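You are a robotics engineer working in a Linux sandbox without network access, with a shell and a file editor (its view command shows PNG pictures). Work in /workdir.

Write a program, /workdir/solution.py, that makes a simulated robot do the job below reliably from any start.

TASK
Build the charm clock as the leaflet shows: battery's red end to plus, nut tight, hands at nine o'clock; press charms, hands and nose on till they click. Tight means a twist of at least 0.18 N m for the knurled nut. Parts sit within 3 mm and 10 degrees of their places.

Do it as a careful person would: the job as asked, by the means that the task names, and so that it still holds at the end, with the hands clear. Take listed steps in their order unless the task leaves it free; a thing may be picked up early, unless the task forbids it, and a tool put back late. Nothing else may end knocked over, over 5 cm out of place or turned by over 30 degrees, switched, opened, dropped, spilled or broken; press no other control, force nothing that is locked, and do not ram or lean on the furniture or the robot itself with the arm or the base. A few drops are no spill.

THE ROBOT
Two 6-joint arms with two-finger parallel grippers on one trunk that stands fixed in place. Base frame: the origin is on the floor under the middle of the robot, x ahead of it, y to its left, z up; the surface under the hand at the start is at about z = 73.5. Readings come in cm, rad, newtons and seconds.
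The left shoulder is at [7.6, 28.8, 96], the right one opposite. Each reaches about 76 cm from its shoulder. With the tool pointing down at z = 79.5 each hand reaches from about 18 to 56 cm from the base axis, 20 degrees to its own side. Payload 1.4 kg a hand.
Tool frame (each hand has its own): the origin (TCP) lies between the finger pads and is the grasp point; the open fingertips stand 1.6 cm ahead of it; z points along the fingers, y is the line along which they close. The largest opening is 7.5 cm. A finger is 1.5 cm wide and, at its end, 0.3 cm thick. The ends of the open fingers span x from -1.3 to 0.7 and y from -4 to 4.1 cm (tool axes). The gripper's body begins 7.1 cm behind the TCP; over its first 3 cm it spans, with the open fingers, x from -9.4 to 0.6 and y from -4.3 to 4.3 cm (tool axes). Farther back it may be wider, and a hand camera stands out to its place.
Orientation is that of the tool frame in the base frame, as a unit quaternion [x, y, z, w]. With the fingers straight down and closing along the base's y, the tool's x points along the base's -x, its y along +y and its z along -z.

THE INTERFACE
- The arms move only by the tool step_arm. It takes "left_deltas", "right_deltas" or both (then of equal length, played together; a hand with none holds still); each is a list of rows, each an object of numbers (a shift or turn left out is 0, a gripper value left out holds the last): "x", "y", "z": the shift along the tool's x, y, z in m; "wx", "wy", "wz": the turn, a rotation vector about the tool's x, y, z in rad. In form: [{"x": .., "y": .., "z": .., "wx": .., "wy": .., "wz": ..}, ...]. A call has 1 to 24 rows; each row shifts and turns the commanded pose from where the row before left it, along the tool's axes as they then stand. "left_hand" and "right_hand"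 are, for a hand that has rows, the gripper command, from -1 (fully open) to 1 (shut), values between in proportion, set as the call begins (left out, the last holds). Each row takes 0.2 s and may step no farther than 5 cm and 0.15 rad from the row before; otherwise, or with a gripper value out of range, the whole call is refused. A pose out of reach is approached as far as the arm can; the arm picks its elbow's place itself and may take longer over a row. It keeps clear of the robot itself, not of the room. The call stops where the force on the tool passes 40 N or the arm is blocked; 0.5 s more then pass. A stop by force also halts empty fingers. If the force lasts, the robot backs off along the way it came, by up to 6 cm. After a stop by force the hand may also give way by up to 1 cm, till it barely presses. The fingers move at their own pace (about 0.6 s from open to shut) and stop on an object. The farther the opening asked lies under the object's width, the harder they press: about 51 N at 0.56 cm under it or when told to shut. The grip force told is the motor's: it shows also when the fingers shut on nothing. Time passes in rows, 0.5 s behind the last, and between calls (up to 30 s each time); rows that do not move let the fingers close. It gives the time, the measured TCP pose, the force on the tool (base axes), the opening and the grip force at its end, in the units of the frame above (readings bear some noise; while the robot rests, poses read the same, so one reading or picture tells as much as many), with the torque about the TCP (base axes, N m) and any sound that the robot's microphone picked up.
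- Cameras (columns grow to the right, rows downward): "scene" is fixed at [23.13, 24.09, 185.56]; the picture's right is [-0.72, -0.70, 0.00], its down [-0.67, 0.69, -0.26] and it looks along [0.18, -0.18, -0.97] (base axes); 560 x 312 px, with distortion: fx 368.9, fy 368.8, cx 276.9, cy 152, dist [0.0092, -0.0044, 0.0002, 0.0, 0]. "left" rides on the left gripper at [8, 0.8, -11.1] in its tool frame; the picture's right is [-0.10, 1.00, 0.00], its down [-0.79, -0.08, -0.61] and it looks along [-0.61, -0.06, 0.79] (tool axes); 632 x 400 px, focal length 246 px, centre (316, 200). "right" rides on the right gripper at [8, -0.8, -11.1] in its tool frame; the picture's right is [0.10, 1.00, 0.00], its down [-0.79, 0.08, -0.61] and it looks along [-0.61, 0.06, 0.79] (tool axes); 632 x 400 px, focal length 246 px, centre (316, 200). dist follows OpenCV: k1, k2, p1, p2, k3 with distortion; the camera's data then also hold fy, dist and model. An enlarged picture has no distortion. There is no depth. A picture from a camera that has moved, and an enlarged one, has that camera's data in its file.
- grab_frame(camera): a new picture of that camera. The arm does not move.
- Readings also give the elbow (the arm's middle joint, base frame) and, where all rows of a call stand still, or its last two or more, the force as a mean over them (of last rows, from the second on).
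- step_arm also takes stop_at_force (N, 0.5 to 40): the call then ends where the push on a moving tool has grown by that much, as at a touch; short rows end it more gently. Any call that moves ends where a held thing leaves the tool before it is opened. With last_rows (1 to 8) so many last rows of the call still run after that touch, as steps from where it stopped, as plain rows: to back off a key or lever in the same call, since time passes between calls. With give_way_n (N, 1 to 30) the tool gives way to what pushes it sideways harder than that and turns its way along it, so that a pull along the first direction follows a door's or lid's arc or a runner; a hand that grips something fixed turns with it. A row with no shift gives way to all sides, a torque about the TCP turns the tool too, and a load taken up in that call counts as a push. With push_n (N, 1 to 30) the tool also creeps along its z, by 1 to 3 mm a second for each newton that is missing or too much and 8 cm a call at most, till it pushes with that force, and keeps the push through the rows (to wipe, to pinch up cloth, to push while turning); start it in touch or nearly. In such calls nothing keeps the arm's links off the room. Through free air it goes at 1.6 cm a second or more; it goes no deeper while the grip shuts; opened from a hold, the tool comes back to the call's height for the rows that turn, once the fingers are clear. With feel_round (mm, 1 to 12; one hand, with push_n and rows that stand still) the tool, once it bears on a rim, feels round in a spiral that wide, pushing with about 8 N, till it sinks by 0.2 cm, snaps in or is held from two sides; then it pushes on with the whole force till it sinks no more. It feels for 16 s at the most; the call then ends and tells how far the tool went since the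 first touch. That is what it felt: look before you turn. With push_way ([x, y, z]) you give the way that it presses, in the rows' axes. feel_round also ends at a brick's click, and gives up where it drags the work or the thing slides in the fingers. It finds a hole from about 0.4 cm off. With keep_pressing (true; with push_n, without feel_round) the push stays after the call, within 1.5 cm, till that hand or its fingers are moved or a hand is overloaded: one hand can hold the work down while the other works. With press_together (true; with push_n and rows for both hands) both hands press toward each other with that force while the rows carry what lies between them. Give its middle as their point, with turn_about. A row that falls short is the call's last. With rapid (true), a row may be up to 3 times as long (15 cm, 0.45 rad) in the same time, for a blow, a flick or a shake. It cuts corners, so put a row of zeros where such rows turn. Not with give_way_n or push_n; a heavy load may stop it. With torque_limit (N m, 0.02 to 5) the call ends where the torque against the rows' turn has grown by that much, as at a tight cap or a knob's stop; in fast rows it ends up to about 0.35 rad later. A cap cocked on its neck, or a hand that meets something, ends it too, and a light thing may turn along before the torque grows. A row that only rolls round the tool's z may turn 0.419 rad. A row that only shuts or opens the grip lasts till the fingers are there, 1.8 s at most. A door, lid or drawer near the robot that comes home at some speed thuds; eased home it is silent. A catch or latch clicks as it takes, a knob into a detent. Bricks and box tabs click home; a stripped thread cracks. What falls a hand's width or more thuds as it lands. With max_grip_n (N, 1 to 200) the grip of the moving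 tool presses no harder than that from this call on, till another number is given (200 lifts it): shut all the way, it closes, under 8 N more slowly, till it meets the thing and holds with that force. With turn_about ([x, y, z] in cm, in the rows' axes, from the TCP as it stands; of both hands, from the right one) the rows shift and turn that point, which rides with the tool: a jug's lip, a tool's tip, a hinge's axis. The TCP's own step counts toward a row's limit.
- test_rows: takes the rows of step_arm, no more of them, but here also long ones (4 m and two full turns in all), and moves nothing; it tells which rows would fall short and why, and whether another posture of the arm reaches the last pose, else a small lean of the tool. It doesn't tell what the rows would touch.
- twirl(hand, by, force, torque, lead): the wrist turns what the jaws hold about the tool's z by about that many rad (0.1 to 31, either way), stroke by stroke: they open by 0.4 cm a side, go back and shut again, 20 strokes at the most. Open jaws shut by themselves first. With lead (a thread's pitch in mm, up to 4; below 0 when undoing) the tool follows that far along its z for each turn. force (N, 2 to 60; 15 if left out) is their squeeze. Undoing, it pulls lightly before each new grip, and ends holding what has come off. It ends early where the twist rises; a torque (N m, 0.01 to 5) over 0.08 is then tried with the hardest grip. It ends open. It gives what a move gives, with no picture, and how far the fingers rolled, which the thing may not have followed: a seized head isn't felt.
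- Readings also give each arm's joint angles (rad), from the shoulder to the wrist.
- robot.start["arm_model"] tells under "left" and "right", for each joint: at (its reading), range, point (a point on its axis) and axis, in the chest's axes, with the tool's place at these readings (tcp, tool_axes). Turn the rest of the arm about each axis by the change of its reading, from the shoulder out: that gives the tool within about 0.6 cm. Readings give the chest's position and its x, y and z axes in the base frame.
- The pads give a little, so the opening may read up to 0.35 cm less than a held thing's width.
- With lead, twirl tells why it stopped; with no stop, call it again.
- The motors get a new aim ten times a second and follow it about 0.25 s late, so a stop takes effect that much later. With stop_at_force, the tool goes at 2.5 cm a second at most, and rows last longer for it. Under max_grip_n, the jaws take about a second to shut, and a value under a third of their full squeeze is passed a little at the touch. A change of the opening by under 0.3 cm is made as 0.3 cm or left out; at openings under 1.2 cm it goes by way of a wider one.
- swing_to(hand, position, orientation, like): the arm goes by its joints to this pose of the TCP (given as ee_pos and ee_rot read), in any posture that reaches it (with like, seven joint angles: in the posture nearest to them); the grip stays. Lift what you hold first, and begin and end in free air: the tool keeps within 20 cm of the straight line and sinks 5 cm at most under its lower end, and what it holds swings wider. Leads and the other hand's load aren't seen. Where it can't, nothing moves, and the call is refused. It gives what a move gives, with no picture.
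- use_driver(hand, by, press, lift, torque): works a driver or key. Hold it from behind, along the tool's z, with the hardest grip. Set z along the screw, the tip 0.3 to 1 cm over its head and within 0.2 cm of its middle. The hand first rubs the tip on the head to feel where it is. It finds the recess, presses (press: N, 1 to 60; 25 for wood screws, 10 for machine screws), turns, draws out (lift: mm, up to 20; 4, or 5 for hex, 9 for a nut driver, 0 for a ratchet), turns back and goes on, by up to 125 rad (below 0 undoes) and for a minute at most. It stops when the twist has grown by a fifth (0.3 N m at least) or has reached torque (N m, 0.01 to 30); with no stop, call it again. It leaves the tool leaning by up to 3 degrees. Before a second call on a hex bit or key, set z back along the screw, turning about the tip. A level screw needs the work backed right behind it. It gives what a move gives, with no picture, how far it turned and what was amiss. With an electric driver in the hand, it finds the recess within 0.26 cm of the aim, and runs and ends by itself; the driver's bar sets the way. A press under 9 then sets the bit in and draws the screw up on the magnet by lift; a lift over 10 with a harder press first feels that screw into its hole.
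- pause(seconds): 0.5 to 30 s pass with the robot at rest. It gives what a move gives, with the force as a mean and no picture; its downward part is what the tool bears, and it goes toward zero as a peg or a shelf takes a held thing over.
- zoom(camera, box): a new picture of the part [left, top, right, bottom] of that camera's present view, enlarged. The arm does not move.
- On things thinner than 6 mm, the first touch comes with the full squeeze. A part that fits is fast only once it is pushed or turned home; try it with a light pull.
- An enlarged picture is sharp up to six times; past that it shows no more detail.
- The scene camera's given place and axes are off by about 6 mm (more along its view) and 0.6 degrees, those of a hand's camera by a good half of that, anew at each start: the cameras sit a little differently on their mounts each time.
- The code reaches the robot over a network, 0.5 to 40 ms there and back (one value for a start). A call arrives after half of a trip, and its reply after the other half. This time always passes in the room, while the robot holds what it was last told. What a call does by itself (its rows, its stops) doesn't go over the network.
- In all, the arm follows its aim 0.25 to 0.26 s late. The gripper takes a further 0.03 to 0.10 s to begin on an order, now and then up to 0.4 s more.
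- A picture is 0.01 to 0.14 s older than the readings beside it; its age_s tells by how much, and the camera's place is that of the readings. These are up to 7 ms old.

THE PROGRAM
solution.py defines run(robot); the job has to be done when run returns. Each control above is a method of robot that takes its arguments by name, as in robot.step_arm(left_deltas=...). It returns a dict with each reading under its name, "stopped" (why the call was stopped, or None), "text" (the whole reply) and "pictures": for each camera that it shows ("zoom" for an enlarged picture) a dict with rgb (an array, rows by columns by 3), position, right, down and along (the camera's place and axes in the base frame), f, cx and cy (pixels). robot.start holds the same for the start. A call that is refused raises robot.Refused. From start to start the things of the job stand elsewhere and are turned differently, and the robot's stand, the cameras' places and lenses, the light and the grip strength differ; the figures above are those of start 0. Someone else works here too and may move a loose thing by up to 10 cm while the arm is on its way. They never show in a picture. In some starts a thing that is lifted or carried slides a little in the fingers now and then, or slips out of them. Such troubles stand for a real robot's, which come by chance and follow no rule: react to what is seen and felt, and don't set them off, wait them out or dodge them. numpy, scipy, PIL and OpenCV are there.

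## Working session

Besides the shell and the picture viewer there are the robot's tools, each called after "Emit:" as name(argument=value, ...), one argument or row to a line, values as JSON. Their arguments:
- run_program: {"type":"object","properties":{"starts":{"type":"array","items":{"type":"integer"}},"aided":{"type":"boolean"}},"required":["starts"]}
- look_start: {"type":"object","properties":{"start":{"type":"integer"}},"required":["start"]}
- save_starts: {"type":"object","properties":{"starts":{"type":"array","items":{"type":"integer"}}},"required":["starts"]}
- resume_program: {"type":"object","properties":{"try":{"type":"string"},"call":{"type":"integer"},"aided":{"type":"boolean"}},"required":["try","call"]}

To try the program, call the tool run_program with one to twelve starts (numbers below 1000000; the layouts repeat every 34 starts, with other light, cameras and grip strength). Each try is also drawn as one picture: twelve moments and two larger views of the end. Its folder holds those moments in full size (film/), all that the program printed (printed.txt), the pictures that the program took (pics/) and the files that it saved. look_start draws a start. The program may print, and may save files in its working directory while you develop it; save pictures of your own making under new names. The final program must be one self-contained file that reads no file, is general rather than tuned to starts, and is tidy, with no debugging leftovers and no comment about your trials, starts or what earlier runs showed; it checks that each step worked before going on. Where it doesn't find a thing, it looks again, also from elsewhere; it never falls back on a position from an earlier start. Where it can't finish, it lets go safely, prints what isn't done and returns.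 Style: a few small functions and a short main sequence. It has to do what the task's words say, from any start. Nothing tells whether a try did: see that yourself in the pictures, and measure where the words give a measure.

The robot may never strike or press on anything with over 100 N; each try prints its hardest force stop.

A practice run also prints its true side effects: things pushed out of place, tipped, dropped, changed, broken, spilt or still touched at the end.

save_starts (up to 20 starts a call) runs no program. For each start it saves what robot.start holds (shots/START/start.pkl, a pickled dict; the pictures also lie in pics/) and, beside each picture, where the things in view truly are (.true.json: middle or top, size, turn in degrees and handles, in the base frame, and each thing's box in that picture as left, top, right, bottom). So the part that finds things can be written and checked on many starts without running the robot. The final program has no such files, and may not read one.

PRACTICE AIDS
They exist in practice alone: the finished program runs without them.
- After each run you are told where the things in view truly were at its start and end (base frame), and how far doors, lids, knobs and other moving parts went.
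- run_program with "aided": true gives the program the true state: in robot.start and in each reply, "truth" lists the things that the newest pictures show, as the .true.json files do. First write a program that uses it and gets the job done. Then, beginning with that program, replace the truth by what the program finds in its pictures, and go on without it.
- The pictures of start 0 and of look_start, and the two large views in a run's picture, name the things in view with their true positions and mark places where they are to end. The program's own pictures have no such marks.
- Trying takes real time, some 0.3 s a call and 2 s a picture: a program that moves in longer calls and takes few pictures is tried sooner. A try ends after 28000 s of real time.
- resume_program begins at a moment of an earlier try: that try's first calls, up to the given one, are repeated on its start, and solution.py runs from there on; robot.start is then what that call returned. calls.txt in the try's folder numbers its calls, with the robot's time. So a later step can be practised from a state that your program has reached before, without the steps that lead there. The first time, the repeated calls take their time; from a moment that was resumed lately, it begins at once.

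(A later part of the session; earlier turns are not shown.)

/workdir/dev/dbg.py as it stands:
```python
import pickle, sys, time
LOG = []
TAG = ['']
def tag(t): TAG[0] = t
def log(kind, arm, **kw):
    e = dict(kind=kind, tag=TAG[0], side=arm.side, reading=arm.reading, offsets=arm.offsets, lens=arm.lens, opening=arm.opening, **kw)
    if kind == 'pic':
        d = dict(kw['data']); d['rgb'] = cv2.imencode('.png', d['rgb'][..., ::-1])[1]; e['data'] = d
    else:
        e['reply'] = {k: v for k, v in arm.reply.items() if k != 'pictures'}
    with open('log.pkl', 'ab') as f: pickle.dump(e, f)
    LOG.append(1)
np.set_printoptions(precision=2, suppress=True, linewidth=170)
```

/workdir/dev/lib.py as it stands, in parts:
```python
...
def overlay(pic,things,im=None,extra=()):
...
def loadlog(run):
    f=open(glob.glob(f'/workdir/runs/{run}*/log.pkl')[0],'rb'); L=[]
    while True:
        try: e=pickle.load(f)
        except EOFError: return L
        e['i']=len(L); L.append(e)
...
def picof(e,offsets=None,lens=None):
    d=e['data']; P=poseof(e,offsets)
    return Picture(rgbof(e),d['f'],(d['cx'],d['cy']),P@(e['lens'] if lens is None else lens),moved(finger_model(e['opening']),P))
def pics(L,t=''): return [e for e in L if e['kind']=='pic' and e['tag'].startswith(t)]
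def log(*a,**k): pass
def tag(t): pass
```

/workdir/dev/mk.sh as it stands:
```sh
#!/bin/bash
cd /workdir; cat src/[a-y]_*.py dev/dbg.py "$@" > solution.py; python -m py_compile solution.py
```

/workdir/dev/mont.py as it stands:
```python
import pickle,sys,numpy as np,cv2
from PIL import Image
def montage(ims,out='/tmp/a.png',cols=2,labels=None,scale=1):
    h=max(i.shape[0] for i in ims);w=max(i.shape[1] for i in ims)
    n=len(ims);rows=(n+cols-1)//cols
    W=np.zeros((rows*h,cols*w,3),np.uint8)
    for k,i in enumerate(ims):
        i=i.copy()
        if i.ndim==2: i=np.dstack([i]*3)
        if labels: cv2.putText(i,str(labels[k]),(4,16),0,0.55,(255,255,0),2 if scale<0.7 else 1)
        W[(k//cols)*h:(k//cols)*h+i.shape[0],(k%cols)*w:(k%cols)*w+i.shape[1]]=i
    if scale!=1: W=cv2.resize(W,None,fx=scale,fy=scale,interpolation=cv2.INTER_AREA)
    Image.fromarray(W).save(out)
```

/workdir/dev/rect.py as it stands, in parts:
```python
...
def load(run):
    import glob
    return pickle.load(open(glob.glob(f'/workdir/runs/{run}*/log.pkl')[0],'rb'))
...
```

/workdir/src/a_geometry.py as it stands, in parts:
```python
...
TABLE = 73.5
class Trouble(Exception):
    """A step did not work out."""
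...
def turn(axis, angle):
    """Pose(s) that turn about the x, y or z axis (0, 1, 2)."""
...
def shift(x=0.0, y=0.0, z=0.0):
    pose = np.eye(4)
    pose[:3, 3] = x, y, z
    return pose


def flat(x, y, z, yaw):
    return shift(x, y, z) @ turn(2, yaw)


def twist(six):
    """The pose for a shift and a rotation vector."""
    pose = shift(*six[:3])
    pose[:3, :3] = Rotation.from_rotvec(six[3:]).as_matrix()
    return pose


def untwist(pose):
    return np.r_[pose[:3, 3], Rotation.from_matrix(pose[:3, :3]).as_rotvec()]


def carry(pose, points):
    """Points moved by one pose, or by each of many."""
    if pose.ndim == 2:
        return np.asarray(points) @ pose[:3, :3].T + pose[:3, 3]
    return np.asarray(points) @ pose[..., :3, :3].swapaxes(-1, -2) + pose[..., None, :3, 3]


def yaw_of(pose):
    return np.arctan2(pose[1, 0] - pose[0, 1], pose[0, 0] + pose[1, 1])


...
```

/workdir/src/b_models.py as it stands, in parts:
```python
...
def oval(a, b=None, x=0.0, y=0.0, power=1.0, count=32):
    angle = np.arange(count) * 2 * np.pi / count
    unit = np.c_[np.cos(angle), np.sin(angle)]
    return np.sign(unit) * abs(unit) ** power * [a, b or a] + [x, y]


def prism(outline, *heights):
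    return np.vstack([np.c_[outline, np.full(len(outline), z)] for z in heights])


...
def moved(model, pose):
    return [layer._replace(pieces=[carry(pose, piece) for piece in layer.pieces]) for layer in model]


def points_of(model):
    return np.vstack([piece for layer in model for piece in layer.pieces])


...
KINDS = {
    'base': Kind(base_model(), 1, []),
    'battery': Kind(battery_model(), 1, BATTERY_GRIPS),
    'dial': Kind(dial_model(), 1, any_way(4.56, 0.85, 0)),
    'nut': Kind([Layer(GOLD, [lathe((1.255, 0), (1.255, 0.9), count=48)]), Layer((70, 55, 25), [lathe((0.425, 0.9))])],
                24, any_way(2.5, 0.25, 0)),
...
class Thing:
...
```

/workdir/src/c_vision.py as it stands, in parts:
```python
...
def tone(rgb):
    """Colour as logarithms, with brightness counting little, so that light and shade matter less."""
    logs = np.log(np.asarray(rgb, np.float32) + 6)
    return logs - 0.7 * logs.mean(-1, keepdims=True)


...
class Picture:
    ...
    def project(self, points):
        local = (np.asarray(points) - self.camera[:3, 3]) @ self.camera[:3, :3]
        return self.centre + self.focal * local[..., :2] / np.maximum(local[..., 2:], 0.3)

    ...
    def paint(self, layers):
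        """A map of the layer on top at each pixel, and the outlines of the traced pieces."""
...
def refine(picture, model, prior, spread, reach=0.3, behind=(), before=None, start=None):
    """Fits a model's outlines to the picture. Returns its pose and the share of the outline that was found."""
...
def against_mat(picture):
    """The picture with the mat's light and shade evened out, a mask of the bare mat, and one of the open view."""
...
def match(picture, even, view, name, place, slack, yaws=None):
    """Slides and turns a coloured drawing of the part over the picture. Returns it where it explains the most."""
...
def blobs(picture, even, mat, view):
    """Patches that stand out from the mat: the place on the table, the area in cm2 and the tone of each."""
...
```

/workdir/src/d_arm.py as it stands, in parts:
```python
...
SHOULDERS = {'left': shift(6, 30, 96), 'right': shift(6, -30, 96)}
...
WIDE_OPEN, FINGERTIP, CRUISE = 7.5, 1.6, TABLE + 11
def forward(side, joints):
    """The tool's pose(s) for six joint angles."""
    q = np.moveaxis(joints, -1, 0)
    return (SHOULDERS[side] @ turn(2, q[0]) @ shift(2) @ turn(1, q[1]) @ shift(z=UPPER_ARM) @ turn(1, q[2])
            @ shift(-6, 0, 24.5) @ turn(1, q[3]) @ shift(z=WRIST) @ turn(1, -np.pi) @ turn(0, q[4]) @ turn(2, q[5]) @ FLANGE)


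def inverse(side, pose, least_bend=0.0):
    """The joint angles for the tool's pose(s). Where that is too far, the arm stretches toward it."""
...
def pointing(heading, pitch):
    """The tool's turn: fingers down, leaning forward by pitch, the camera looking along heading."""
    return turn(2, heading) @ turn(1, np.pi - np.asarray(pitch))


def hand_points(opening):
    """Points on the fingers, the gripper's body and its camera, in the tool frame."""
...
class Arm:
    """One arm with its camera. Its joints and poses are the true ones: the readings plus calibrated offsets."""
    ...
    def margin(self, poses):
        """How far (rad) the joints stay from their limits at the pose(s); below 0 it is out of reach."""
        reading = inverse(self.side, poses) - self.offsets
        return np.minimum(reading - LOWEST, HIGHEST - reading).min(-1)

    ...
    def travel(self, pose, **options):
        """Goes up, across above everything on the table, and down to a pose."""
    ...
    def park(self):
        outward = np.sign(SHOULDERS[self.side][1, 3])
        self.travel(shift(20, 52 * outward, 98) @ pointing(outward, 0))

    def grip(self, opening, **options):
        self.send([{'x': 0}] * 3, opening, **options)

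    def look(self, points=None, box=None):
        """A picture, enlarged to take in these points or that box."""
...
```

View /tmp/a.png

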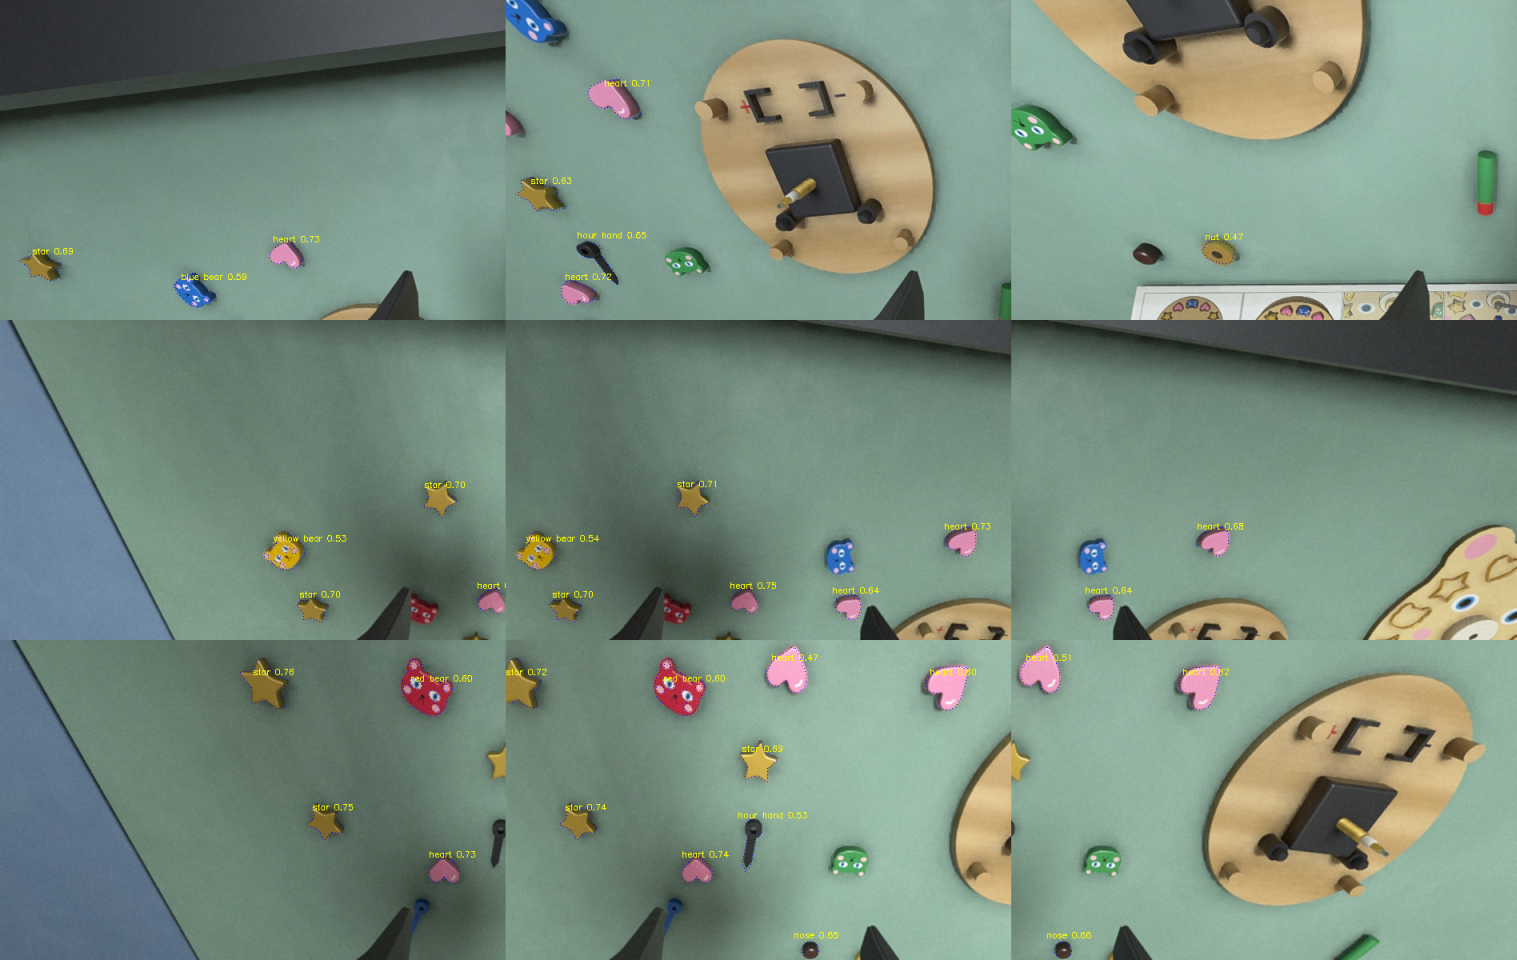

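```bash
cd /workdir; cat > src/e_calibrate.py <<'EOF'
# ---------------------------------------------------------------- calibration

def viewpoints(arm, place, count):
    """Well spread poses from which the hand camera sees a place clear of the fingers."""
    outward = np.arctan2(*(place - SHOULDERS[arm.side][:3, 3])[1::-1])
    grid = np.meshgrid(outward + np.linspace(-1.5, 1.5, 11), np.linspace(-0.3, 0.6, 7), (-0.25, 0, 0.25), (24, 29))
    heading, pitch, roll, distance = (axis.ravel() for axis in grid)
    poses = pointing(heading, pitch) @ turn(0, roll)
    sight = carry(arm.lens, distance[:, None] * [0, -0.3, 0.95])
    poses[:, :3, 3] = place - (poses[:, :3, :3] @ sight[..., None])[..., 0]
    hand = carry(poses, hand_points(WIDE_OPEN))
    poses = poses[(arm.margin(poses) > 0.08) & (hand[..., 2].min(1) > CRUISE + 1) & (hand[..., 0].min(1) > 20)]
    joints, chosen = inverse(arm.side, poses) * [1, 1, 1, 1.5, 1.5, 0.7], [arm.joints]
    for _ in range(min(count, len(poses))):
        index = norm(joints[:, None] - chosen, axis=2).min(1).argmax() if len(chosen) > 1 else norm(joints - joints.mean(0), axis=1).argmin()
        chosen.append(joints[index])
        yield poses[index]


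def around(thing, margin):
    """Points that enclose a thing with a margin."""
    points = points_of(thing.model)
    low, high = points.min(0), points.max(0)
    return carry(thing.pose, prism(oval(*(high - low)[:2] / 2 + margin, *(high + low)[:2] / 2), low[2], high[2]))


def find_large(picture, name):
    """The base or the dial in a picture whose camera pose may be some degrees off."""
    even, mat, view = against_mat(picture)
    best = None
    for place, area, _ in blobs(picture, even, mat, view):
        if 80 < area < 900:
            thing = match(picture, even, view, name, place, 5)
            pose, share = refine(picture, thing.model, thing.pose, (3, 3, 3, 0.1, 0.1, 0.2), 1.5)
            log_text('large', name, place, area, thing.score, share)  # DBG
            if share > (best.score if best else 0.45):
                best = Thing(name, pose, share)
    return best


def solve_offsets(arms, sightings, base):
    """Fits the joint offsets and camera mounts of the arms, and the base's place, to all sightings of the base."""
    def unpack(values):
        for arm, own in zip(arms, values[3:].reshape(-1, 12)):
            arm.offsets, arm.lens = own[:6], arm.given_lens @ twist(own[6:])
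        base.pose = flat(values[0], values[1], TABLE, values[2])

    def misfit(values):
        unpack(values)
        errors = [untwist(inv(base.pose) @ forward(arm.side, reading + arm.offsets) @ arm.lens @ seen)
                  / [0.12, 0.12, 0.08, 0.005, 0.005, 0.005] for arm, reading, seen in sightings]
        spread = np.tile([0.01, 0.02, 0.03, 0.07, 0.05, 0.03, 0.25, 0.25, 0.25, 0.006, 0.006, 0.006], len(arms))
        return np.r_[np.ravel(errors), values[3:] / spread]

    values = np.concatenate([base.pose[:2, 3], [yaw_of(base.pose)]]
                            + [np.r_[arm.offsets, untwist(inv(arm.given_lens) @ arm.lens)] for arm in arms])
    fit = least_squares(misfit, values, loss='soft_l1', f_scale=2, x_scale='jac')
    unpack(fit.x)
    log_text('cal', len(sightings), np.sqrt(np.mean(fit.fun[:-24] ** 2)), fit.x[:3], *[np.degrees(a.offsets) for a in arms])  # DBG


def calibrate(arms):
    """Finds the base and calibrates each arm on it. Returns the base."""
    base, sightings = None, []
    for arm in arms:
        for pose in LOOKOUTS[arm.side] if base is None else ():
            arm.travel(pose)
            tag('find')  # DBG
            base = find_large(arm.look(), 'base')
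            if base:
                break
        if base is None:
            raise Trouble('the base is not to be seen')
        count = 0
        for pose in viewpoints(arm, base.pose[:3, 3], 12):
            arm.travel(pose)
            arm.grip(WIDE_OPEN)
            tag('cal')  # DBG
            picture = arm.look(around(base, 1.5 if count > 1 else 6))
            if count > 1:
                seen = Thing('base', *refine(picture, base.model, base.pose, (1, 1, 1, 0.04, 0.04, 0.04), 1.2))
            else:
                seen = find_large(picture, 'base')
            log_text('seen', seen and seen.score)  # DBG
            if seen and seen.score > 0.45:
                sightings.append((arm, arm.reading, inv(picture.camera) @ seen.pose))
                solve_offsets(arms, sightings, base)
                count += 1
            if count == 8:
                break
        if count < 4:
            raise Trouble(f'the {arm.side} arm could not be calibrated')
        arm.park()
    return base


LOOKOUTS = {side: [shift(x, y, z) @ pointing(0, pitch) for x, z, pitch in ((42, 97, 0), (30, 98, -0.1), (52, 95, 0.3))]
            for side, y in (('left', 22), ('right', -22))}


EOF
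cat >> dev/dbg.py <<'EOF'
def log_text(*a):
    with open('text.txt', 'a') as f: print(f'[{len(LOG)}]', *[round(float(x), 2) if isinstance(x, (float, np.floating)) else x for x in a], file=f)
EOF
cat >> dev/lib.py <<'EOF'
def log_text(*a): print(*[round(float(x), 2) if isinstance(x, (float, np.floating)) else x for x in a])
EOF
cat > dev/e5.py <<'EOF'
def run(robot):
    arms=[Arm(robot,'left'),Arm(robot,'right')]
    pickle.dump({k:v for k,v in robot.start.items()},open('start.pkl','wb'))
    arms[1].park()
    base=calibrate(arms)
    pickle.dump(base.pose,open('base.pkl','wb'))
    for arm in arms:
        for P in LOOKOUTS[arm.side]:
            arm.travel(P)
            tag('tile')
            for u in (0,158,316): arm.look(box=[u,0,u+316,200])
        if arm.side=='left':
            arm.travel(shift(base.pose[0,3]+4,base.pose[1,3]-5,90)@pointing(0,0.7)); tag('leaflet'); arm.look(box=[150,30,480,230])
        arm.travel(shift(30,np.sign(SHOULDERS[arm.side][1,3])*50,92)@pointing(0,-0.1))
        for w in (7.5,3.5):
            arm.grip(w); tag('fingers'); arm.look(box=[216,150,416,276])
        arm.grip(7.5)
        arm.park()
EOF
dev/mk.sh dev/e5.py; cd dev; cat > t.py <<'EOF'
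from lib import *
L=loadlog('009'); ims=[]
for e in pics(L,'full'):
    p=picof(e); f=[]
    for n in ('base','dial'):
        t=time.time(); b=find_large(p,n); print(n,round(time.time()-t,1),b and b.pose[:3,3])
        if b: f.append(b)
    ims.append(overlay(p,f))
montage(ims,'/tmp/a.png',3,None,0.8)
EOF
python t.py
```

```text
large base [15.77  3.44 73.5 ] 235.89 -0.13 0.0
large base [34.96 33.56 73.5 ] 285.05 0.12 0.22
base 1.0 None
large dial [15.77  3.44 73.5 ] 235.89 -0.1 0.01
large dial [34.96 33.56 73.5 ] 285.05 0.21 0.59
dial 1.0 [38.53 33.31 74.  ]
large base [42.12 33.3  73.5 ] 223.41 -0.01 0.21
large base [45.55  5.89 73.5 ] 292.22 0.1 0.91
large base [ 78.67 -21.44  73.5 ] 80.9 -0.03 0.09
base 1.3 [47.05  5.56 73.03]
large dial [42.12 33.3  73.5 ] 223.41 0.16 0.93
large dial [45.55  5.89 73.5 ] 292.22 0.06 0.17
large dial [ 78.67 -21.44  73.5 ] 80.9 -0.04 0.02
dial 1.3 [38.5  33.45 73.05]
large base [55.13  3.03 73.5 ] 162.36 0.1 0.36
base 0.5 None
large dial [55.13  3.03 73.5 ] 162.36 0.14 0.46
dial 0.5 [52.01  2.17 71.45]
large base [13.37  2.17 73.5 ] 133.92 -0.04 0.0
large base [34.42 26.71 73.5 ] 211.81 -0.02 0.2
large base [39.45  4.28 73.5 ] 117.7 0.1 0.73
base 1.2 [43.65  3.26 71.86]
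large dial [13.37  2.17 73.5 ] 133.92 -0.04 0.01
large dial [34.42 26.71 73.5 ] 211.81 0.12 0.35
large dial [39.45  4.28 73.5 ] 117.7 0.06 0.37
dial 1.3 None
large base [42.66  4.91 73.5 ] 307.34 0.14 0.93
base 0.5 [44.2   4.46 73.55]
large dial [42.66  4.91 73.5 ] 307.34 0.09 0.09
dial 0.6 None
large base [ 66.03 -57.98  73.5 ] 275.92 -0.21 0.0
base 0.5 None
large dial [ 66.03 -57.98  73.5 ] 275.92 -0.15 0.02
dial 0.5 None
```

View /tmp/a.png

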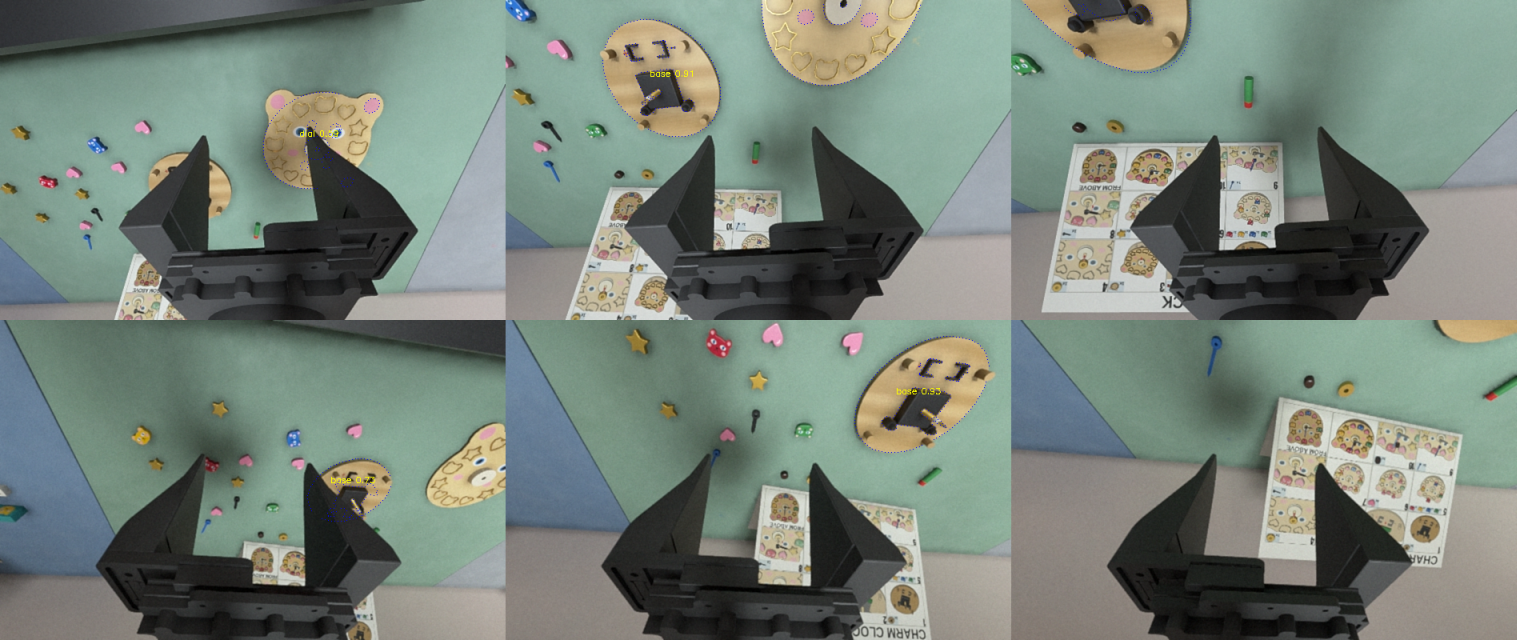

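```bash
cd /workdir; sed -i 's/best.score if best else 0.45/best.score if best else 0.6/; s/seen.score > 0.45/seen.score > 0.6/' src/e_calibrate.py; dev/mk.sh dev/e5.py
```

```text
(no output)
```

Emit:
run_program(
  starts=[0,1,2,3],
)

```text
start 0: the program ran to its end; ended at 159 s after 105 calls; force stops 0; side effects: none; picture: runs/010_start0/film.png
truly, at the start (base frame, cm): bear face dial middle [50.0, 30.9, 74.3], turned 17.0 degrees; clock battery middle [59.3, 7.2, 74.2], turned 167.0 degrees; knurled nut middle [61.0, -7.0, 73.9], turned -95.0 degrees; red bear charm middle [37.0, -28.5, 74.0], turned -106.0 degrees; pink heart charm middle [31.0, -3.9, 74.0], turned -55.0 degrees; gold star charm middle [63.7, -17.3, 74.0], turned -113.0 degrees; yellow bear charm middle [44.7, -45.6, 74.0], turned 15.0 degrees; gold star charm middle [31.7, -35.4, 74.0], turned -55.0 degrees; pink heart charm middle [47.1, -29.4, 74.0], turned -62.0 degrees; blue bear charm middle [27.3, -14.8, 74.0], turned -23.0 degrees; pink heart charm middle [41.0, -21.0, 74.0], turned -95.0 degrees; gold star charm middle [31.2, -29.7, 74.0], turned 100.0 degrees; green bear charm middle [50.9, -13.5, 74.0], turned -71.0 degrees; gold star charm middle [53.3, -36.4, 74.0], turned -90.0 degrees; pink heart charm middle [42.0, -13.2, 74.0], turned -116.0 degrees; hour hand middle [47.1, -21.0, 73.9], turned -83.0 degrees
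truly, at the end (base frame, cm): bear face dial middle [50.0, 30.9, 74.3], turned 17.0 degrees; clock battery middle [59.3, 7.2, 74.2], turned 167.0 degrees; knurled nut middle [61.0, -7.0, 73.9], turned -95.0 degrees; red bear charm middle [37.0, -28.5, 74.0], turned -106.0 degrees; pink heart charm middle [31.0, -3.9, 74.0], turned -55.0 degrees; gold star charm middle [63.7, -17.3, 74.0], turned -113.0 degrees; yellow bear charm middle [44.7, -45.6, 74.0], turned 15.0 degrees; gold star charm middle [31.7, -35.4, 74.0], turned -55.0 degrees; pink heart charm middle [47.1, -29.4, 74.0], turned -62.0 degrees; blue bear charm middle [27.3, -14.8, 74.0], turned -23.0 degrees; pink heart charm middle [41.0, -21.0, 74.0], turned -95.0 degrees; gold star charm middle [31.2, -29.7, 74.0], turned 100.0 degrees; green bear charm middle [50.9, -13.5, 74.0], turned -71.0 degrees; gold star charm middle [53.3, -36.4, 74.0], turned -90.0 degrees; pink heart charm middle [42.0, -13.2, 74.0], turned -116.0 degrees; hour hand middle [47.1, -21.0, 73.9], turned -83.0 degrees

start 1: the program ran to its end; ended at 141 s after 89 calls; force stops 0; side effects: none; picture: runs/010_start1/film.png
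truly, at the start (base frame, cm): bear face dial middle [46.5, 41.1, 74.3], turned -49.0 degrees; clock battery middle [70.0, 21.7, 74.2], turned -96.0 degrees; knurled nut middle [68.9, 11.7, 73.9], turned 171.0 degrees; red bear charm middle [44.0, -22.5, 74.0], turned -108.0 degrees; pink heart charm middle [43.5, -4.9, 74.0], turned -89.0 degrees; gold star charm middle [48.8, -4.9, 74.0], turned -90.0 degrees; yellow bear charm middle [35.8, -29.7, 74.0], turned -76.0 degrees; gold star charm middle [38.0, -15.2, 74.0], turned -177.0 degrees; pink heart charm middle [49.7, -19.5, 74.0], turned -104.0 degrees; blue bear charm middle [32.2, -1.2, 74.0], turned 17.0 degrees; pink heart charm middle [51.2, -10.9, 74.0], turned -90.0 degrees; gold star charm middle [45.0, -11.1, 74.0], turned -171.0 degrees; green bear charm middle [57.4, -5.8, 74.0], turned -115.0 degrees; gold star charm middle [51.1, -25.6, 74.0], turned -53.0 degrees; pink heart charm middle [38.3, -3.0, 74.0], turned -127.0 degrees; hour hand middle [66.9, -5.8, 73.9], turned -173.0 degrees
truly, at the end (base frame, cm): bear face dial middle [46.5, 41.1, 74.3], turned -49.0 degrees; clock battery middle [70.0, 21.7, 74.2], turned -96.0 degrees; knurled nut middle [68.9, 11.7, 73.9], turned 171.0 degrees; red bear charm middle [44.0, -22.5, 74.0], turned -108.0 degrees; pink heart charm middle [43.5, -4.9, 74.0], turned -89.0 degrees; gold star charm middle [48.8, -4.9, 74.0], turned -90.0 degrees; yellow bear charm middle [35.8, -29.7, 74.0], turned -76.0 degrees; gold star charm middle [38.0, -15.2, 74.0], turned -177.0 degrees; pink heart charm middle [49.7, -19.5, 74.0], turned -104.0 degrees; blue bear charm middle [32.2, -1.2, 74.0], turned 17.0 degrees; pink heart charm middle [51.2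, -10.9, 74.0], turned -90.0 degrees; gold star charm middle [45.0, -11.1, 74.0], turned -171.0 degrees; green bear charm middle [57.4, -5.8, 74.0], turned -115.0 degrees; gold star charm middle [51.1, -25.6, 74.0], turned -53.0 degrees; pink heart charm middle [38.3, -3.0, 74.0], turned -127.0 degrees; hour hand middle [66.9, -5.8, 73.9], turned -173.0 degrees

start 2: the program crashed; ended at 131 s after 71 calls; force stops 0; side effects: none; picture: runs/010_start2/film.png
truly, at the start (base frame, cm): bear face dial middle [37.5, 33.0, 74.3], turned 82.0 degrees; clock battery middle [60.6, 19.0, 74.2], turned -11.0 degrees; knurled nut middle [64.6, -6.8, 73.9], turned -180.0 degrees; red bear charm middle [41.1, -27.7, 74.0], turned 65.0 degrees; pink heart charm middle [30.1, -0.5, 74.0], turned -112.0 degrees; gold star charm middle [45.1, -21.8, 74.0], turned 161.0 degrees; yellow bear charm middle [35.8, -40.2, 74.0], turned 141.0 degrees; gold star charm middle [42.0, -38.7, 74.0], turned 84.0 degrees; pink heart charm middle [55.1, -26.3, 74.0], turned -85.0 degrees; blue bear charm middle [33.2, -11.7, 74.0], turned 18.0 degrees; pink heart charm middle [38.9, -20.2, 74.0], turned -99.0 degrees; gold star charm middle [28.9, -25.9, 74.0], turned 68.0 degrees; green bear charm middle [52.7, -12.2, 74.0], turned -88.0 degrees; gold star charm middle [51.8, -36.5, 74.0], turned -98.0 degrees; pink heart charm middle [38.5, -9.2, 74.0], turned -123.0 degrees; hour hand middle [52.4, -21.5, 73.9], turned 176.0 degrees
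truly, at the end (base frame, cm): bear face dial middle [37.5, 33.0, 74.3], turned 82.0 degrees; clock battery middle [60.6, 19.0, 74.2], turned -11.0 degrees; knurled nut middle [64.6, -6.8, 73.9], turned -180.0 degrees; red bear charm middle [41.1, -27.7, 74.0], turned 65.0 degrees; pink heart charm middle [30.1, -0.5, 74.0], turned -112.0 degrees; gold star charm middle [45.1, -21.8, 74.0], turned 161.0 degrees; yellow bear charm middle [35.8, -40.2, 74.0], turned 141.0 degrees; gold star charm middle [42.0, -38.7, 74.0], turned 84.0 degrees; pink heart charm middle [55.1, -26.3, 74.0], turned -85.0 degrees; blue bear charm middle [33.2, -11.7, 74.0], turned 18.0 degrees; pink heart charm middle [38.9, -20.2, 74.0], turned -99.0 degrees; gold star charm middle [28.9, -25.9, 74.0], turned 68.0 degrees; green bear charm middle [52.7, -12.2, 74.0], turned -88.0 degrees; gold star charm middle [51.8, -36.5, 74.0], turned -98.0 degrees; pink heart charm middle [38.5, -9.2, 74.0], turned -123.0 degrees; hour hand middle [52.4, -21.5, 73.9], turned 176.0 degrees
Traceback (most recent call last):
  File "solution.py", line 785, in run
    base=calibrate(arms)
  File "solution.py", line 757, in calibrate
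    raise Trouble(f'the {arm.side} arm could not be calibrated')
<run_path>.Trouble: the right arm could not be calibrated

start 3: the program ran to its end; ended at 159 s after 100 calls; force stops 0; side effects: none; picture: runs/010_start3/film.png
truly, at the start (base frame, cm): bear face dial middle [39.2, 40.4, 74.3], turned 64.0 degrees; clock battery middle [62.7, 23.1, 74.2], turned -101.0 degrees; knurled nut middle [60.8, 6.5, 73.9], turned 164.0 degrees; red bear charm middle [42.0, -23.2, 74.0], turned 114.0 degrees; pink heart charm middle [33.2, 2.9, 74.0], turned -98.0 degrees; gold star charm middle [38.5, -4.2, 74.0], turned -87.0 degrees; yellow bear charm middle [22.4, -22.2, 74.0], turned 41.0 degrees; gold star charm middle [32.8, -29.1, 74.0], turned -158.0 degrees; pink heart charm middle [47.7, -24.1, 74.0], turned -92.0 degrees; blue bear charm middle [28.7, -2.2, 74.0], turned -97.0 degrees; pink heart charm middle [40.1, -12.1, 74.0], turned -78.0 degrees; gold star charm middle [45.3, -8.9, 74.0], turned -114.0 degrees; green bear charm middle [58.8, -5.4, 74.0], turned -74.0 degrees; gold star charm middle [46.9, -31.5, 74.0], turned 112.0 degrees; pink heart charm middle [53.7, -3.3, 74.0], turned -121.0 degrees; hour hand middle [67.1, -9.2, 73.9], turned -98.0 degrees
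truly, at the end (base frame, cm): bear face dial middle [39.2, 40.4, 74.3], turned 64.0 degrees; clock battery middle [62.7, 23.1, 74.2], turned -101.0 degrees; knurled nut middle [60.8, 6.5, 73.9], turned 164.0 degrees; red bear charm middle [42.0, -23.2, 74.0], turned 114.0 degrees; pink heart charm middle [33.2, 2.9, 74.0], turned -98.0 degrees; gold star charm middle [38.5, -4.2, 74.0], turned -87.0 degrees; yellow bear charm middle [22.4, -22.2, 74.0], turned 41.0 degrees; gold star charm middle [32.8, -29.1, 74.0], turned -158.0 degrees; pink heart charm middle [47.7, -24.1, 74.0], turned -92.0 degrees; blue bear charm middle [28.7, -2.2, 74.0], turned -97.0 degrees; pink heart charm middle [40.1, -12.1, 74.0], turned -78.0 degrees; gold star charm middle [45.3, -8.9, 74.0], turned -114.0 degrees; green bear charm middle [58.8, -5.4, 74.0], turned -74.0 degrees; gold star charm middle [46.9, -31.5, 74.0], turned 112.0 degrees; pink heart charm middle [53.7, -3.3, 74.0], turned -121.0 degrees; hour hand middle [67.1, -9.2, 73.9], turned -98.0 degrees
```

```bash
cd /workdir; ls runs; for r in runs/01[0-3]*; do echo $r; grep -v large $r/text.txt | grep -A1 -E 'seen' | grep -v '^--' | awk '/seen/{s=s" "$3} /cal/{l=$0; if($3==8) print l} END{print l; print s}'; done; ls runs/010*
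```

```text
002_start1
003_start0
004_start0
005_start0
006_start0
007_start0
008_start1
009_start2
010_start0
010_start1
010_start2
010_start3
runs/010_start0
[30] cal 8 0.73 [44.32 -0.14 -1.58] [-0.    0.59 -0.29  4.07  0.87 -0.32] [0. 0. 0. 0. 0. 0.]
[64] cal 16 0.71 [44.23 -0.14 -1.58] [-0.07  0.46 -0.03  3.96  0.86 -0.48] [-1.28  0.28 -0.06  5.11  1.33  0.01]
 0.89 0.88 0.79 0.92 0.76 0.77 0.93 0.8 0.87 None None 0.82 0.82 0.78 0.79 0.92 0.83 0.91
runs/010_start1
[29] cal 8 0.62 [50.34 10.14 -1.57] [ 0.   -0.    0.27  0.99  0.3  -2.48] [0. 0. 0. 0. 0. 0.]
[48] cal 13 0.68 [50.42 10.39 -1.57] [ 0.3  -0.05  0.37  0.95  0.31 -2.46] [-1.02  0.68  0.86  1.11  1.83 -3.25]
 0.86 0.92 0.84 0.89 0.86 0.86 0.85 0.84 0.87 0.81 0.83 0.86 0.88
runs/010_start2
[32] cal 8 0.52 [44.22  4.46 -1.58] [-0.   -0.04  0.72  3.05 -1.53 -0.86] [0. 0. 0. 0. 0. 0.]
[39] cal 9 1.01 [32.38 -7.8  -1.95] [-21.31   0.16   0.35   3.19  -1.54  -0.7 ] [   4.47    3.28   -5.01   32.54   -4.75 -117.18]
 0.83 0.85 0.84 0.82 0.83 0.79 0.78 0.88 None 0.61 None None None None None None None None None None
runs/010_start3
[30] cal 8 0.58 [45.14  9.65 -1.58] [-0.   -0.26  1.29 -0.05 -0.75  1.38] [0. 0. 0. 0. 0. 0.]
[58] cal 16 0.6 [45.35 10.07 -1.57] [ 0.61 -0.27  1.31 -0.06 -0.74  1.5 ] [-0.74  0.01  0.68  1.36  1.26  1.44]
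 0.84 0.85 0.87 0.7 0.83 0.85 0.89 0.66 0.89 0.77 0.73 0.79 0.91 0.87 0.9 0.86
runs/010_start0:
base.pkl
calls.txt
film
film.png
log.pkl
pics
printed.txt
solution.py
start.pkl
text.txt

runs/010_start1:
base.pkl
calls.txt
film
film.png
log.pkl
pics
printed.txt
solution.py
start.pkl
text.txt

runs/010_start2:
calls.txt
film
film.png
log.pkl
pics
printed.txt
solution.py
start.pkl
text.txt

runs/010_start3:
base.pkl
calls.txt
film
film.png
log.pkl
pics
printed.txt
solution.py
start.pkl
text.txt
```

```bash
cd /workdir/dev; sed -n '/cal 8/,$p' ../runs/010_start2/text.txt | head -12; cat > t.py <<'EOF'
from lib import *
ims=[]
for run,sl in (('010_start2',slice(8,11)),('010_start0',slice(9,12))):
    L=loadlog(run)
    for e in pics(L,'cal')[sl]:
        p=picof(e); even,mat,view=against_mat(p); ims.append(p.rgb); ims.append((np.clip(even,0,255)*(~mat)[...,None]).astype(np.uint8))
montage(ims,'/tmp/a.png',4,None,0.6)
EOF
python t.py
```

```text
[32] cal 8 0.52 [44.22  4.46 -1.58] [-0.   -0.04  0.72  3.05 -1.53 -0.86] [0. 0. 0. 0. 0. 0.]
[36] large base [43.62  1.26 73.5 ] 258.59 0.1 0.48
[36] large base [35.25 27.51 73.5 ] 128.32 -0.01 0.16
[36] large base [73.55 -3.02 73.5 ] 124.7 -0.05 0.09
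[36] seen None
[39] large base [43.24  3.93 73.5 ] 224.4 0.09 0.61
[39] seen 0.61
[39] cal 9 1.01 [32.38 -7.8  -1.95] [-21.31   0.16   0.35   3.19  -1.54  -0.7 ] [   4.47    3.28   -5.01   32.54   -4.75 -117.18]
[43] seen None
[46] seen None
[49] large base [ 30.95 -13.06  73.5 ] 133.53 -0.16 0.06
[49] large base [ 43.27 -39.12  73.5 ] 151.3 -0.06 0.0
```

View /tmp/a.png

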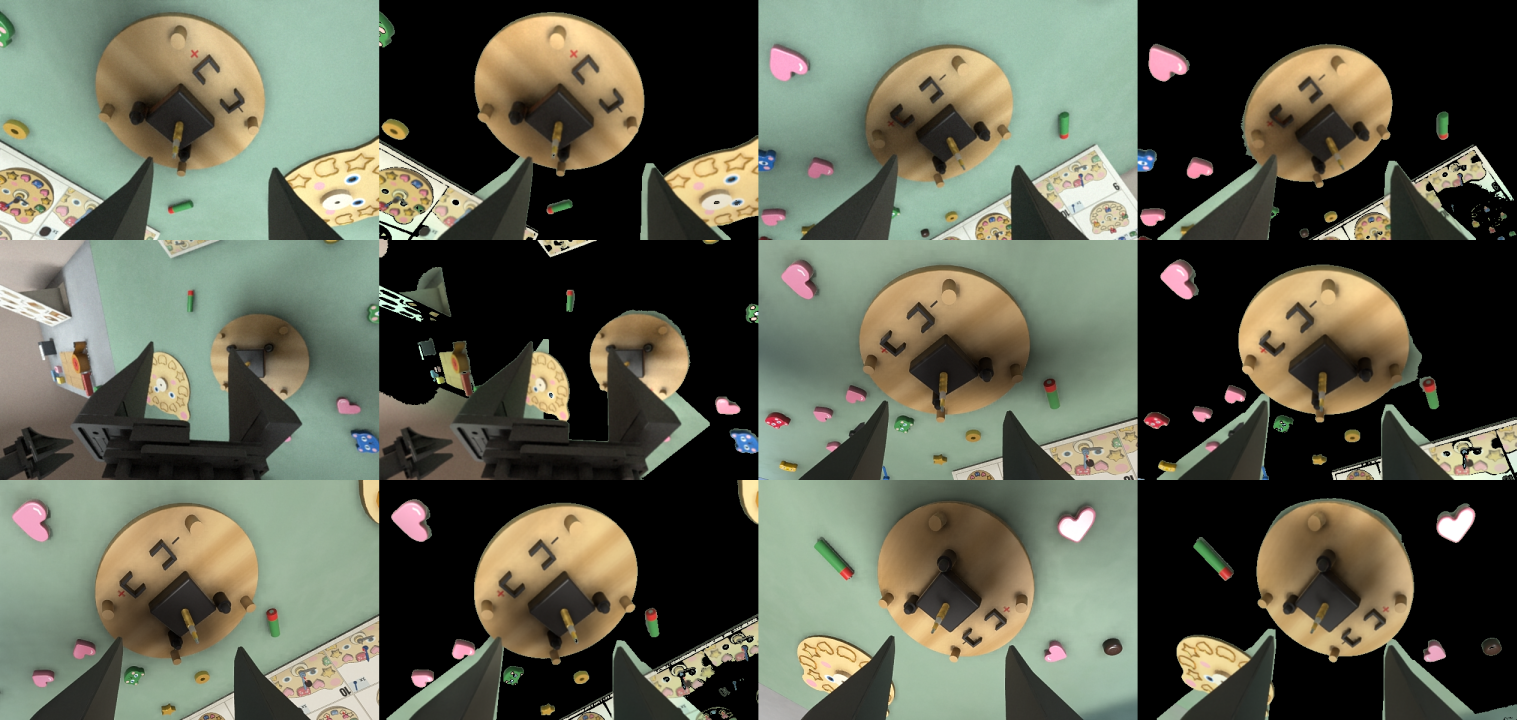

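```bash
cd /workdir/dev; cat >> lib.py <<'EOF'
import re
NAMES={'bear face dial':'dial','clock battery':'battery','knurled nut':'nut','pink heart charm':'heart','gold star charm':'star','hour hand':'hour hand','minute hand':'minute hand'}
def truth_things(lst):
    out=[]
    for t in lst:
        n=NAMES.get(t['name'],t['name'].replace(' charm',''))
        if 'nose' in n: n='nose'
        if n not in KINDS: continue
        yaw=np.radians(t['yaw']+(90 if n=='hour hand' else 0)); P=points_of(KINDS[n].model); mid=(P.min(0)+P.max(0))/2
        out.append(Thing(n,flat(*t['centre'][:2],t['foot_top_z'][0],yaw)@shift(-mid[0],-mid[1],0),1))
    return out
def truth_of(k):
    T={}
    for f in glob.glob(f'/workdir/shots/{k%34}/pics/*.true.json'):
        for t in json.load(open(f))['things']: T[(t['name'],tuple(t['centre']))]=t
    return truth_things(T.values())
EOF
cat > t.py <<'EOF'
from lib import *
from collections import defaultdict
C=defaultdict(list);M=[]
for k in (0,1,3):
    run=f'010_start{k}'; L=loadlog(run); T=truth_of(k)+[Thing('base',pickle.load(open(f'../runs/{run}/base.pkl','rb')))]
    for e in pics(L,'tile')+pics(L,'cal')[3:8]:
        p=picof(e); even,mat,view=against_mat(p); M.append(np.r_[k,e['side']=='left',np.median(p.smooth[mat],0)])
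        for t in T:
            u=p.project(t.pose[:3,3])
            if (u<25).any() or (u>p.size-25).any() or not view[int(u[1]),int(u[0])]: continue
            pose,share=refine(p,t.model,t.pose,(.8,.8,.3,.02,.02,.03),0.9)
            if share<0.5: C[t.name,'fail'].append([share]*3); continue
            C[t.name,'dpos'].append(pose[:3,3]-t.pose[:3,3]); C[t.name,'share'].append([share]*3)
            lab=p.paint(moved(t.model,pose))[0]
            for i,l in enumerate(t.model):
                m=cv2.erode(((lab==i)&view).astype(np.uint8),np.ones((3,3),np.uint8))>0
                if m.sum()>3: C[t.name,i,tuple(map(int,l.colour))].append(np.median(even[m],0))
M=np.array(M)
for k in (0,1,3):
    for s in (0,1): print(k,s,np.median(M[(M[:,0]==k)&(M[:,1]==s)][:,2:],0))
for k in sorted(C,key=str):
    v=np.array(C[k]); 
    if k[1] in('fail','share'): print(k,len(v),np.percentile(v[:,0],[10,50,90]))
    elif k[1]=='dpos': print(k,v.mean(0),v.std(0))
    else: t=tone(v); print(k,len(v),np.median(v,0).round(),'br',np.exp(np.percentile(np.log(v+6).mean(1)-np.median(np.log(v+6).mean(1)),[5,95])),'hue sd',(t-t.mean(1,keepdims=True)).std(0))
EOF
python t.py
```

```text
0 0 [147.29 170.04 147.22]
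0 1 [134.27 155.85 135.03]
1 0 [151.63 172.25 145.75]
1 1 [102.4  115.85 100.45]
3 0 [139.08 156.44 127.67]
3 1 [148.25 167.76 136.71]
('base', 'dpos') [-0.11 -0.13 -0.1 ] [0.27 0.29 0.2 ]
('base', 'share') 26 [0.76 0.85 0.91]
('base', 0, (205, 155, 95)) 26 [206. 174. 119.] br [0.85 1.1 ] hue sd [0.02 0.01 0.02]
('base', 1, (200, 50, 40)) 21 [191.  86.  65.] br [0.78 1.19] hue sd [0.11 0.07 0.05]
('base', 2, (55, 52, 50)) 21 [83. 69. 51.] br [0.59 1.64] hue sd [0.07 0.02 0.07]
('base', 3, (205, 155, 95)) 26 [166. 133.  85.] br [0.82 1.46] hue sd [0.05 0.01 0.06]
('base', 4, (55, 52, 50)) 26 [59. 58. 54.] br [0.64 1.66] hue sd [0.04 0.02 0.04]
('base', 5, (190, 145, 55)) 25 [163. 140.  66.] br [0.64 1.41] hue sd [0.04 0.01 0.04]
('base', 6, (190, 188, 182)) 23 [150. 148. 123.] br [0.7  1.29] hue sd [0.03 0.01 0.03]
('base', 7, (190, 145, 55)) 24 [156. 137.  73.] br [0.78 1.24] hue sd [0.07 0.05 0.11]
('base', 8, (150, 150, 150)) 25 [137. 133.  94.] br [0.77 1.77] hue sd [0.06 0.03 0.08]
('battery', 'dpos') [-0.33  0.21 -0.05] [0.16 0.32 0.03]
('battery', 'fail') 8 [0.   0.11 0.38]
('battery', 'share') 4 [0.73 0.88 0.94]
('battery', 0, (55, 145, 70)) 4 [ 75. 142.  78.] br [0.99 1.03] hue sd [0.03 0.03 0.01]
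('battery', 1, (205, 40, 40)) 4 [156.  61.  52.] br [0.89 1.11] hue sd [0.04 0.01 0.03]
('blue bear', 'dpos') [-0.55 -0.13 -0.04] [0. 0. 0.]
('blue bear', 'fail') 10 [0.07 0.13 0.19]
('blue bear', 'share') 1 [0.91 0.91 0.91]
('blue bear', 0, (50, 110, 200)) 1 [ 56. 128. 207.] br [1. 1.] hue sd [0. 0. 0.]
('blue bear', 1, (235, 185, 195)) 1 [233. 215. 232.] br [1. 1.] hue sd [0. 0. 0.]
('blue bear', 2, (240, 235, 220)) 1 [210. 241. 270.] br [1. 1.] hue sd [0. 0. 0.]
('blue bear', 3, (60, 130, 200)) 1 [ 99. 141. 173.] br [1. 1.] hue sd [0. 0. 0.]
('dial', 'dpos') [-0.7  0.1 -0.1] [0.26 0.22 0.04]
('dial', 'fail') 2 [0.04 0.05 0.06]
('dial', 'share') 5 [0.87 0.9  0.93]
('dial', 0, (235, 195, 130)) 5 [251. 221. 154.] br [0.94 1.09] hue sd [0.02 0.01 0.02]
('dial', 1, (235, 195, 130)) 5 [243. 218. 157.] br [0.95 1.07] hue sd [0.03 0.01 0.03]
('dial', 2, (235, 160, 165)) 5 [281. 196. 198.] br [0.93 1.05] hue sd [0.05 0.03 0.02]
('dial', 3, (240, 235, 220)) 5 [278. 274. 254.] br [0.89 1.16] hue sd [0.02 0.01 0.02]
('dial', 4, (60, 130, 200)) 4 [107. 167. 214.] br [0.89 1.24] hue sd [0.07 0.02 0.05]
('dial', 5, (55, 52, 50)) 5 [ 90. 100.  87.] br [0.66 1.36] hue sd [0.06 0.04 0.02]
('dial', 6, (240, 235, 220)) 5 [245. 250. 219.] br [0.94 1.18] hue sd [0.03 0.01 0.03]
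('dial', 7, (55, 52, 50)) 5 [103.  93.  73.] br [0.86 1.22] hue sd [0.02 0.01 0.01]
('green bear', 'dpos') [-0.33  0.38 -0.09] [0.2  0.04 0.01]
('green bear', 'fail') 20 [0.05 0.09 0.2 ]
('green bear', 'share') 2 [0.73 0.77 0.81]
('green bear', 0, (55, 145, 70)) 2 [ 97. 163.  98.] br [0.91 1.1 ] hue sd [0.05 0.06 0.01]
('green bear', 1, (235, 185, 195)) 2 [255. 225. 217.] br [0.93 1.08] hue sd [0.05 0.02 0.03]
('green bear', 2, (240, 235, 220)) 1 [282. 296. 276.] br [1. 1.] hue sd [0. 0. 0.]
('green bear', 3, (60, 130, 200)) 2 [129. 161. 182.] br [0.95 1.05] hue sd [0.05 0.01 0.04]
('heart', 'dpos') [-0.46  0.07 -0.02] [0.11 0.15 0.02]
('heart', 'fail') 52 [0.   0.03 0.2 ]
('heart', 'share') 13 [0.69 0.75 0.92]
('heart', 0, (228, 135, 165)) 13 [229. 165. 192.] br [0.89 1.02] hue sd [0.03 0.01 0.02]
('hour hand', 'dpos') [-0.29  0.13 -0.06] [0.24 0.34 0.06]
('hour hand', 'fail') 7 [0.   0.07 0.2 ]
('hour hand', 'share') 5 [0.78 1.   1.  ]
('hour hand', 0, (72, 68, 68)) 5 [54. 53. 50.] br [0.93 1.08] hue sd [0.01 0.   0.01]
('hour hand', 1, (28, 27, 27)) 5 [7. 8. 7.] br [0.84 3.47] hue sd [0.02 0.03 0.03]
('nut', 'dpos') [-0.45 -0.04 -0.09] [0.21 0.36 0.04]
('nut', 'fail') 11 [0.01 0.06 0.08]
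('nut', 'share') 12 [0.92 0.96 1.  ]
('nut', 0, (215, 165, 65)) 12 [198. 161.  73.] br [0.85 1.17] hue sd [0.04 0.01 0.03]
('nut', 1, (70, 55, 25)) 12 [87. 73. 21.] br [0.75 1.52] hue sd [0.15 0.05 0.2 ]
('red bear', 'fail') 11 [0.07 0.1  0.18]
('star', 'dpos') [-0.58 -0.12 -0.03] [0.09 0.24 0.05]
('star', 'fail') 40 [0.04 0.07 0.12]
('star', 'share') 11 [0.8  0.96 0.99]
('star', 0, (215, 165, 65)) 11 [185. 153.  60.] br [0.69 1.17] hue sd [0.04 0.01 0.04]
('yellow bear', 'fail') 7 [0.04 0.05 0.11]
```

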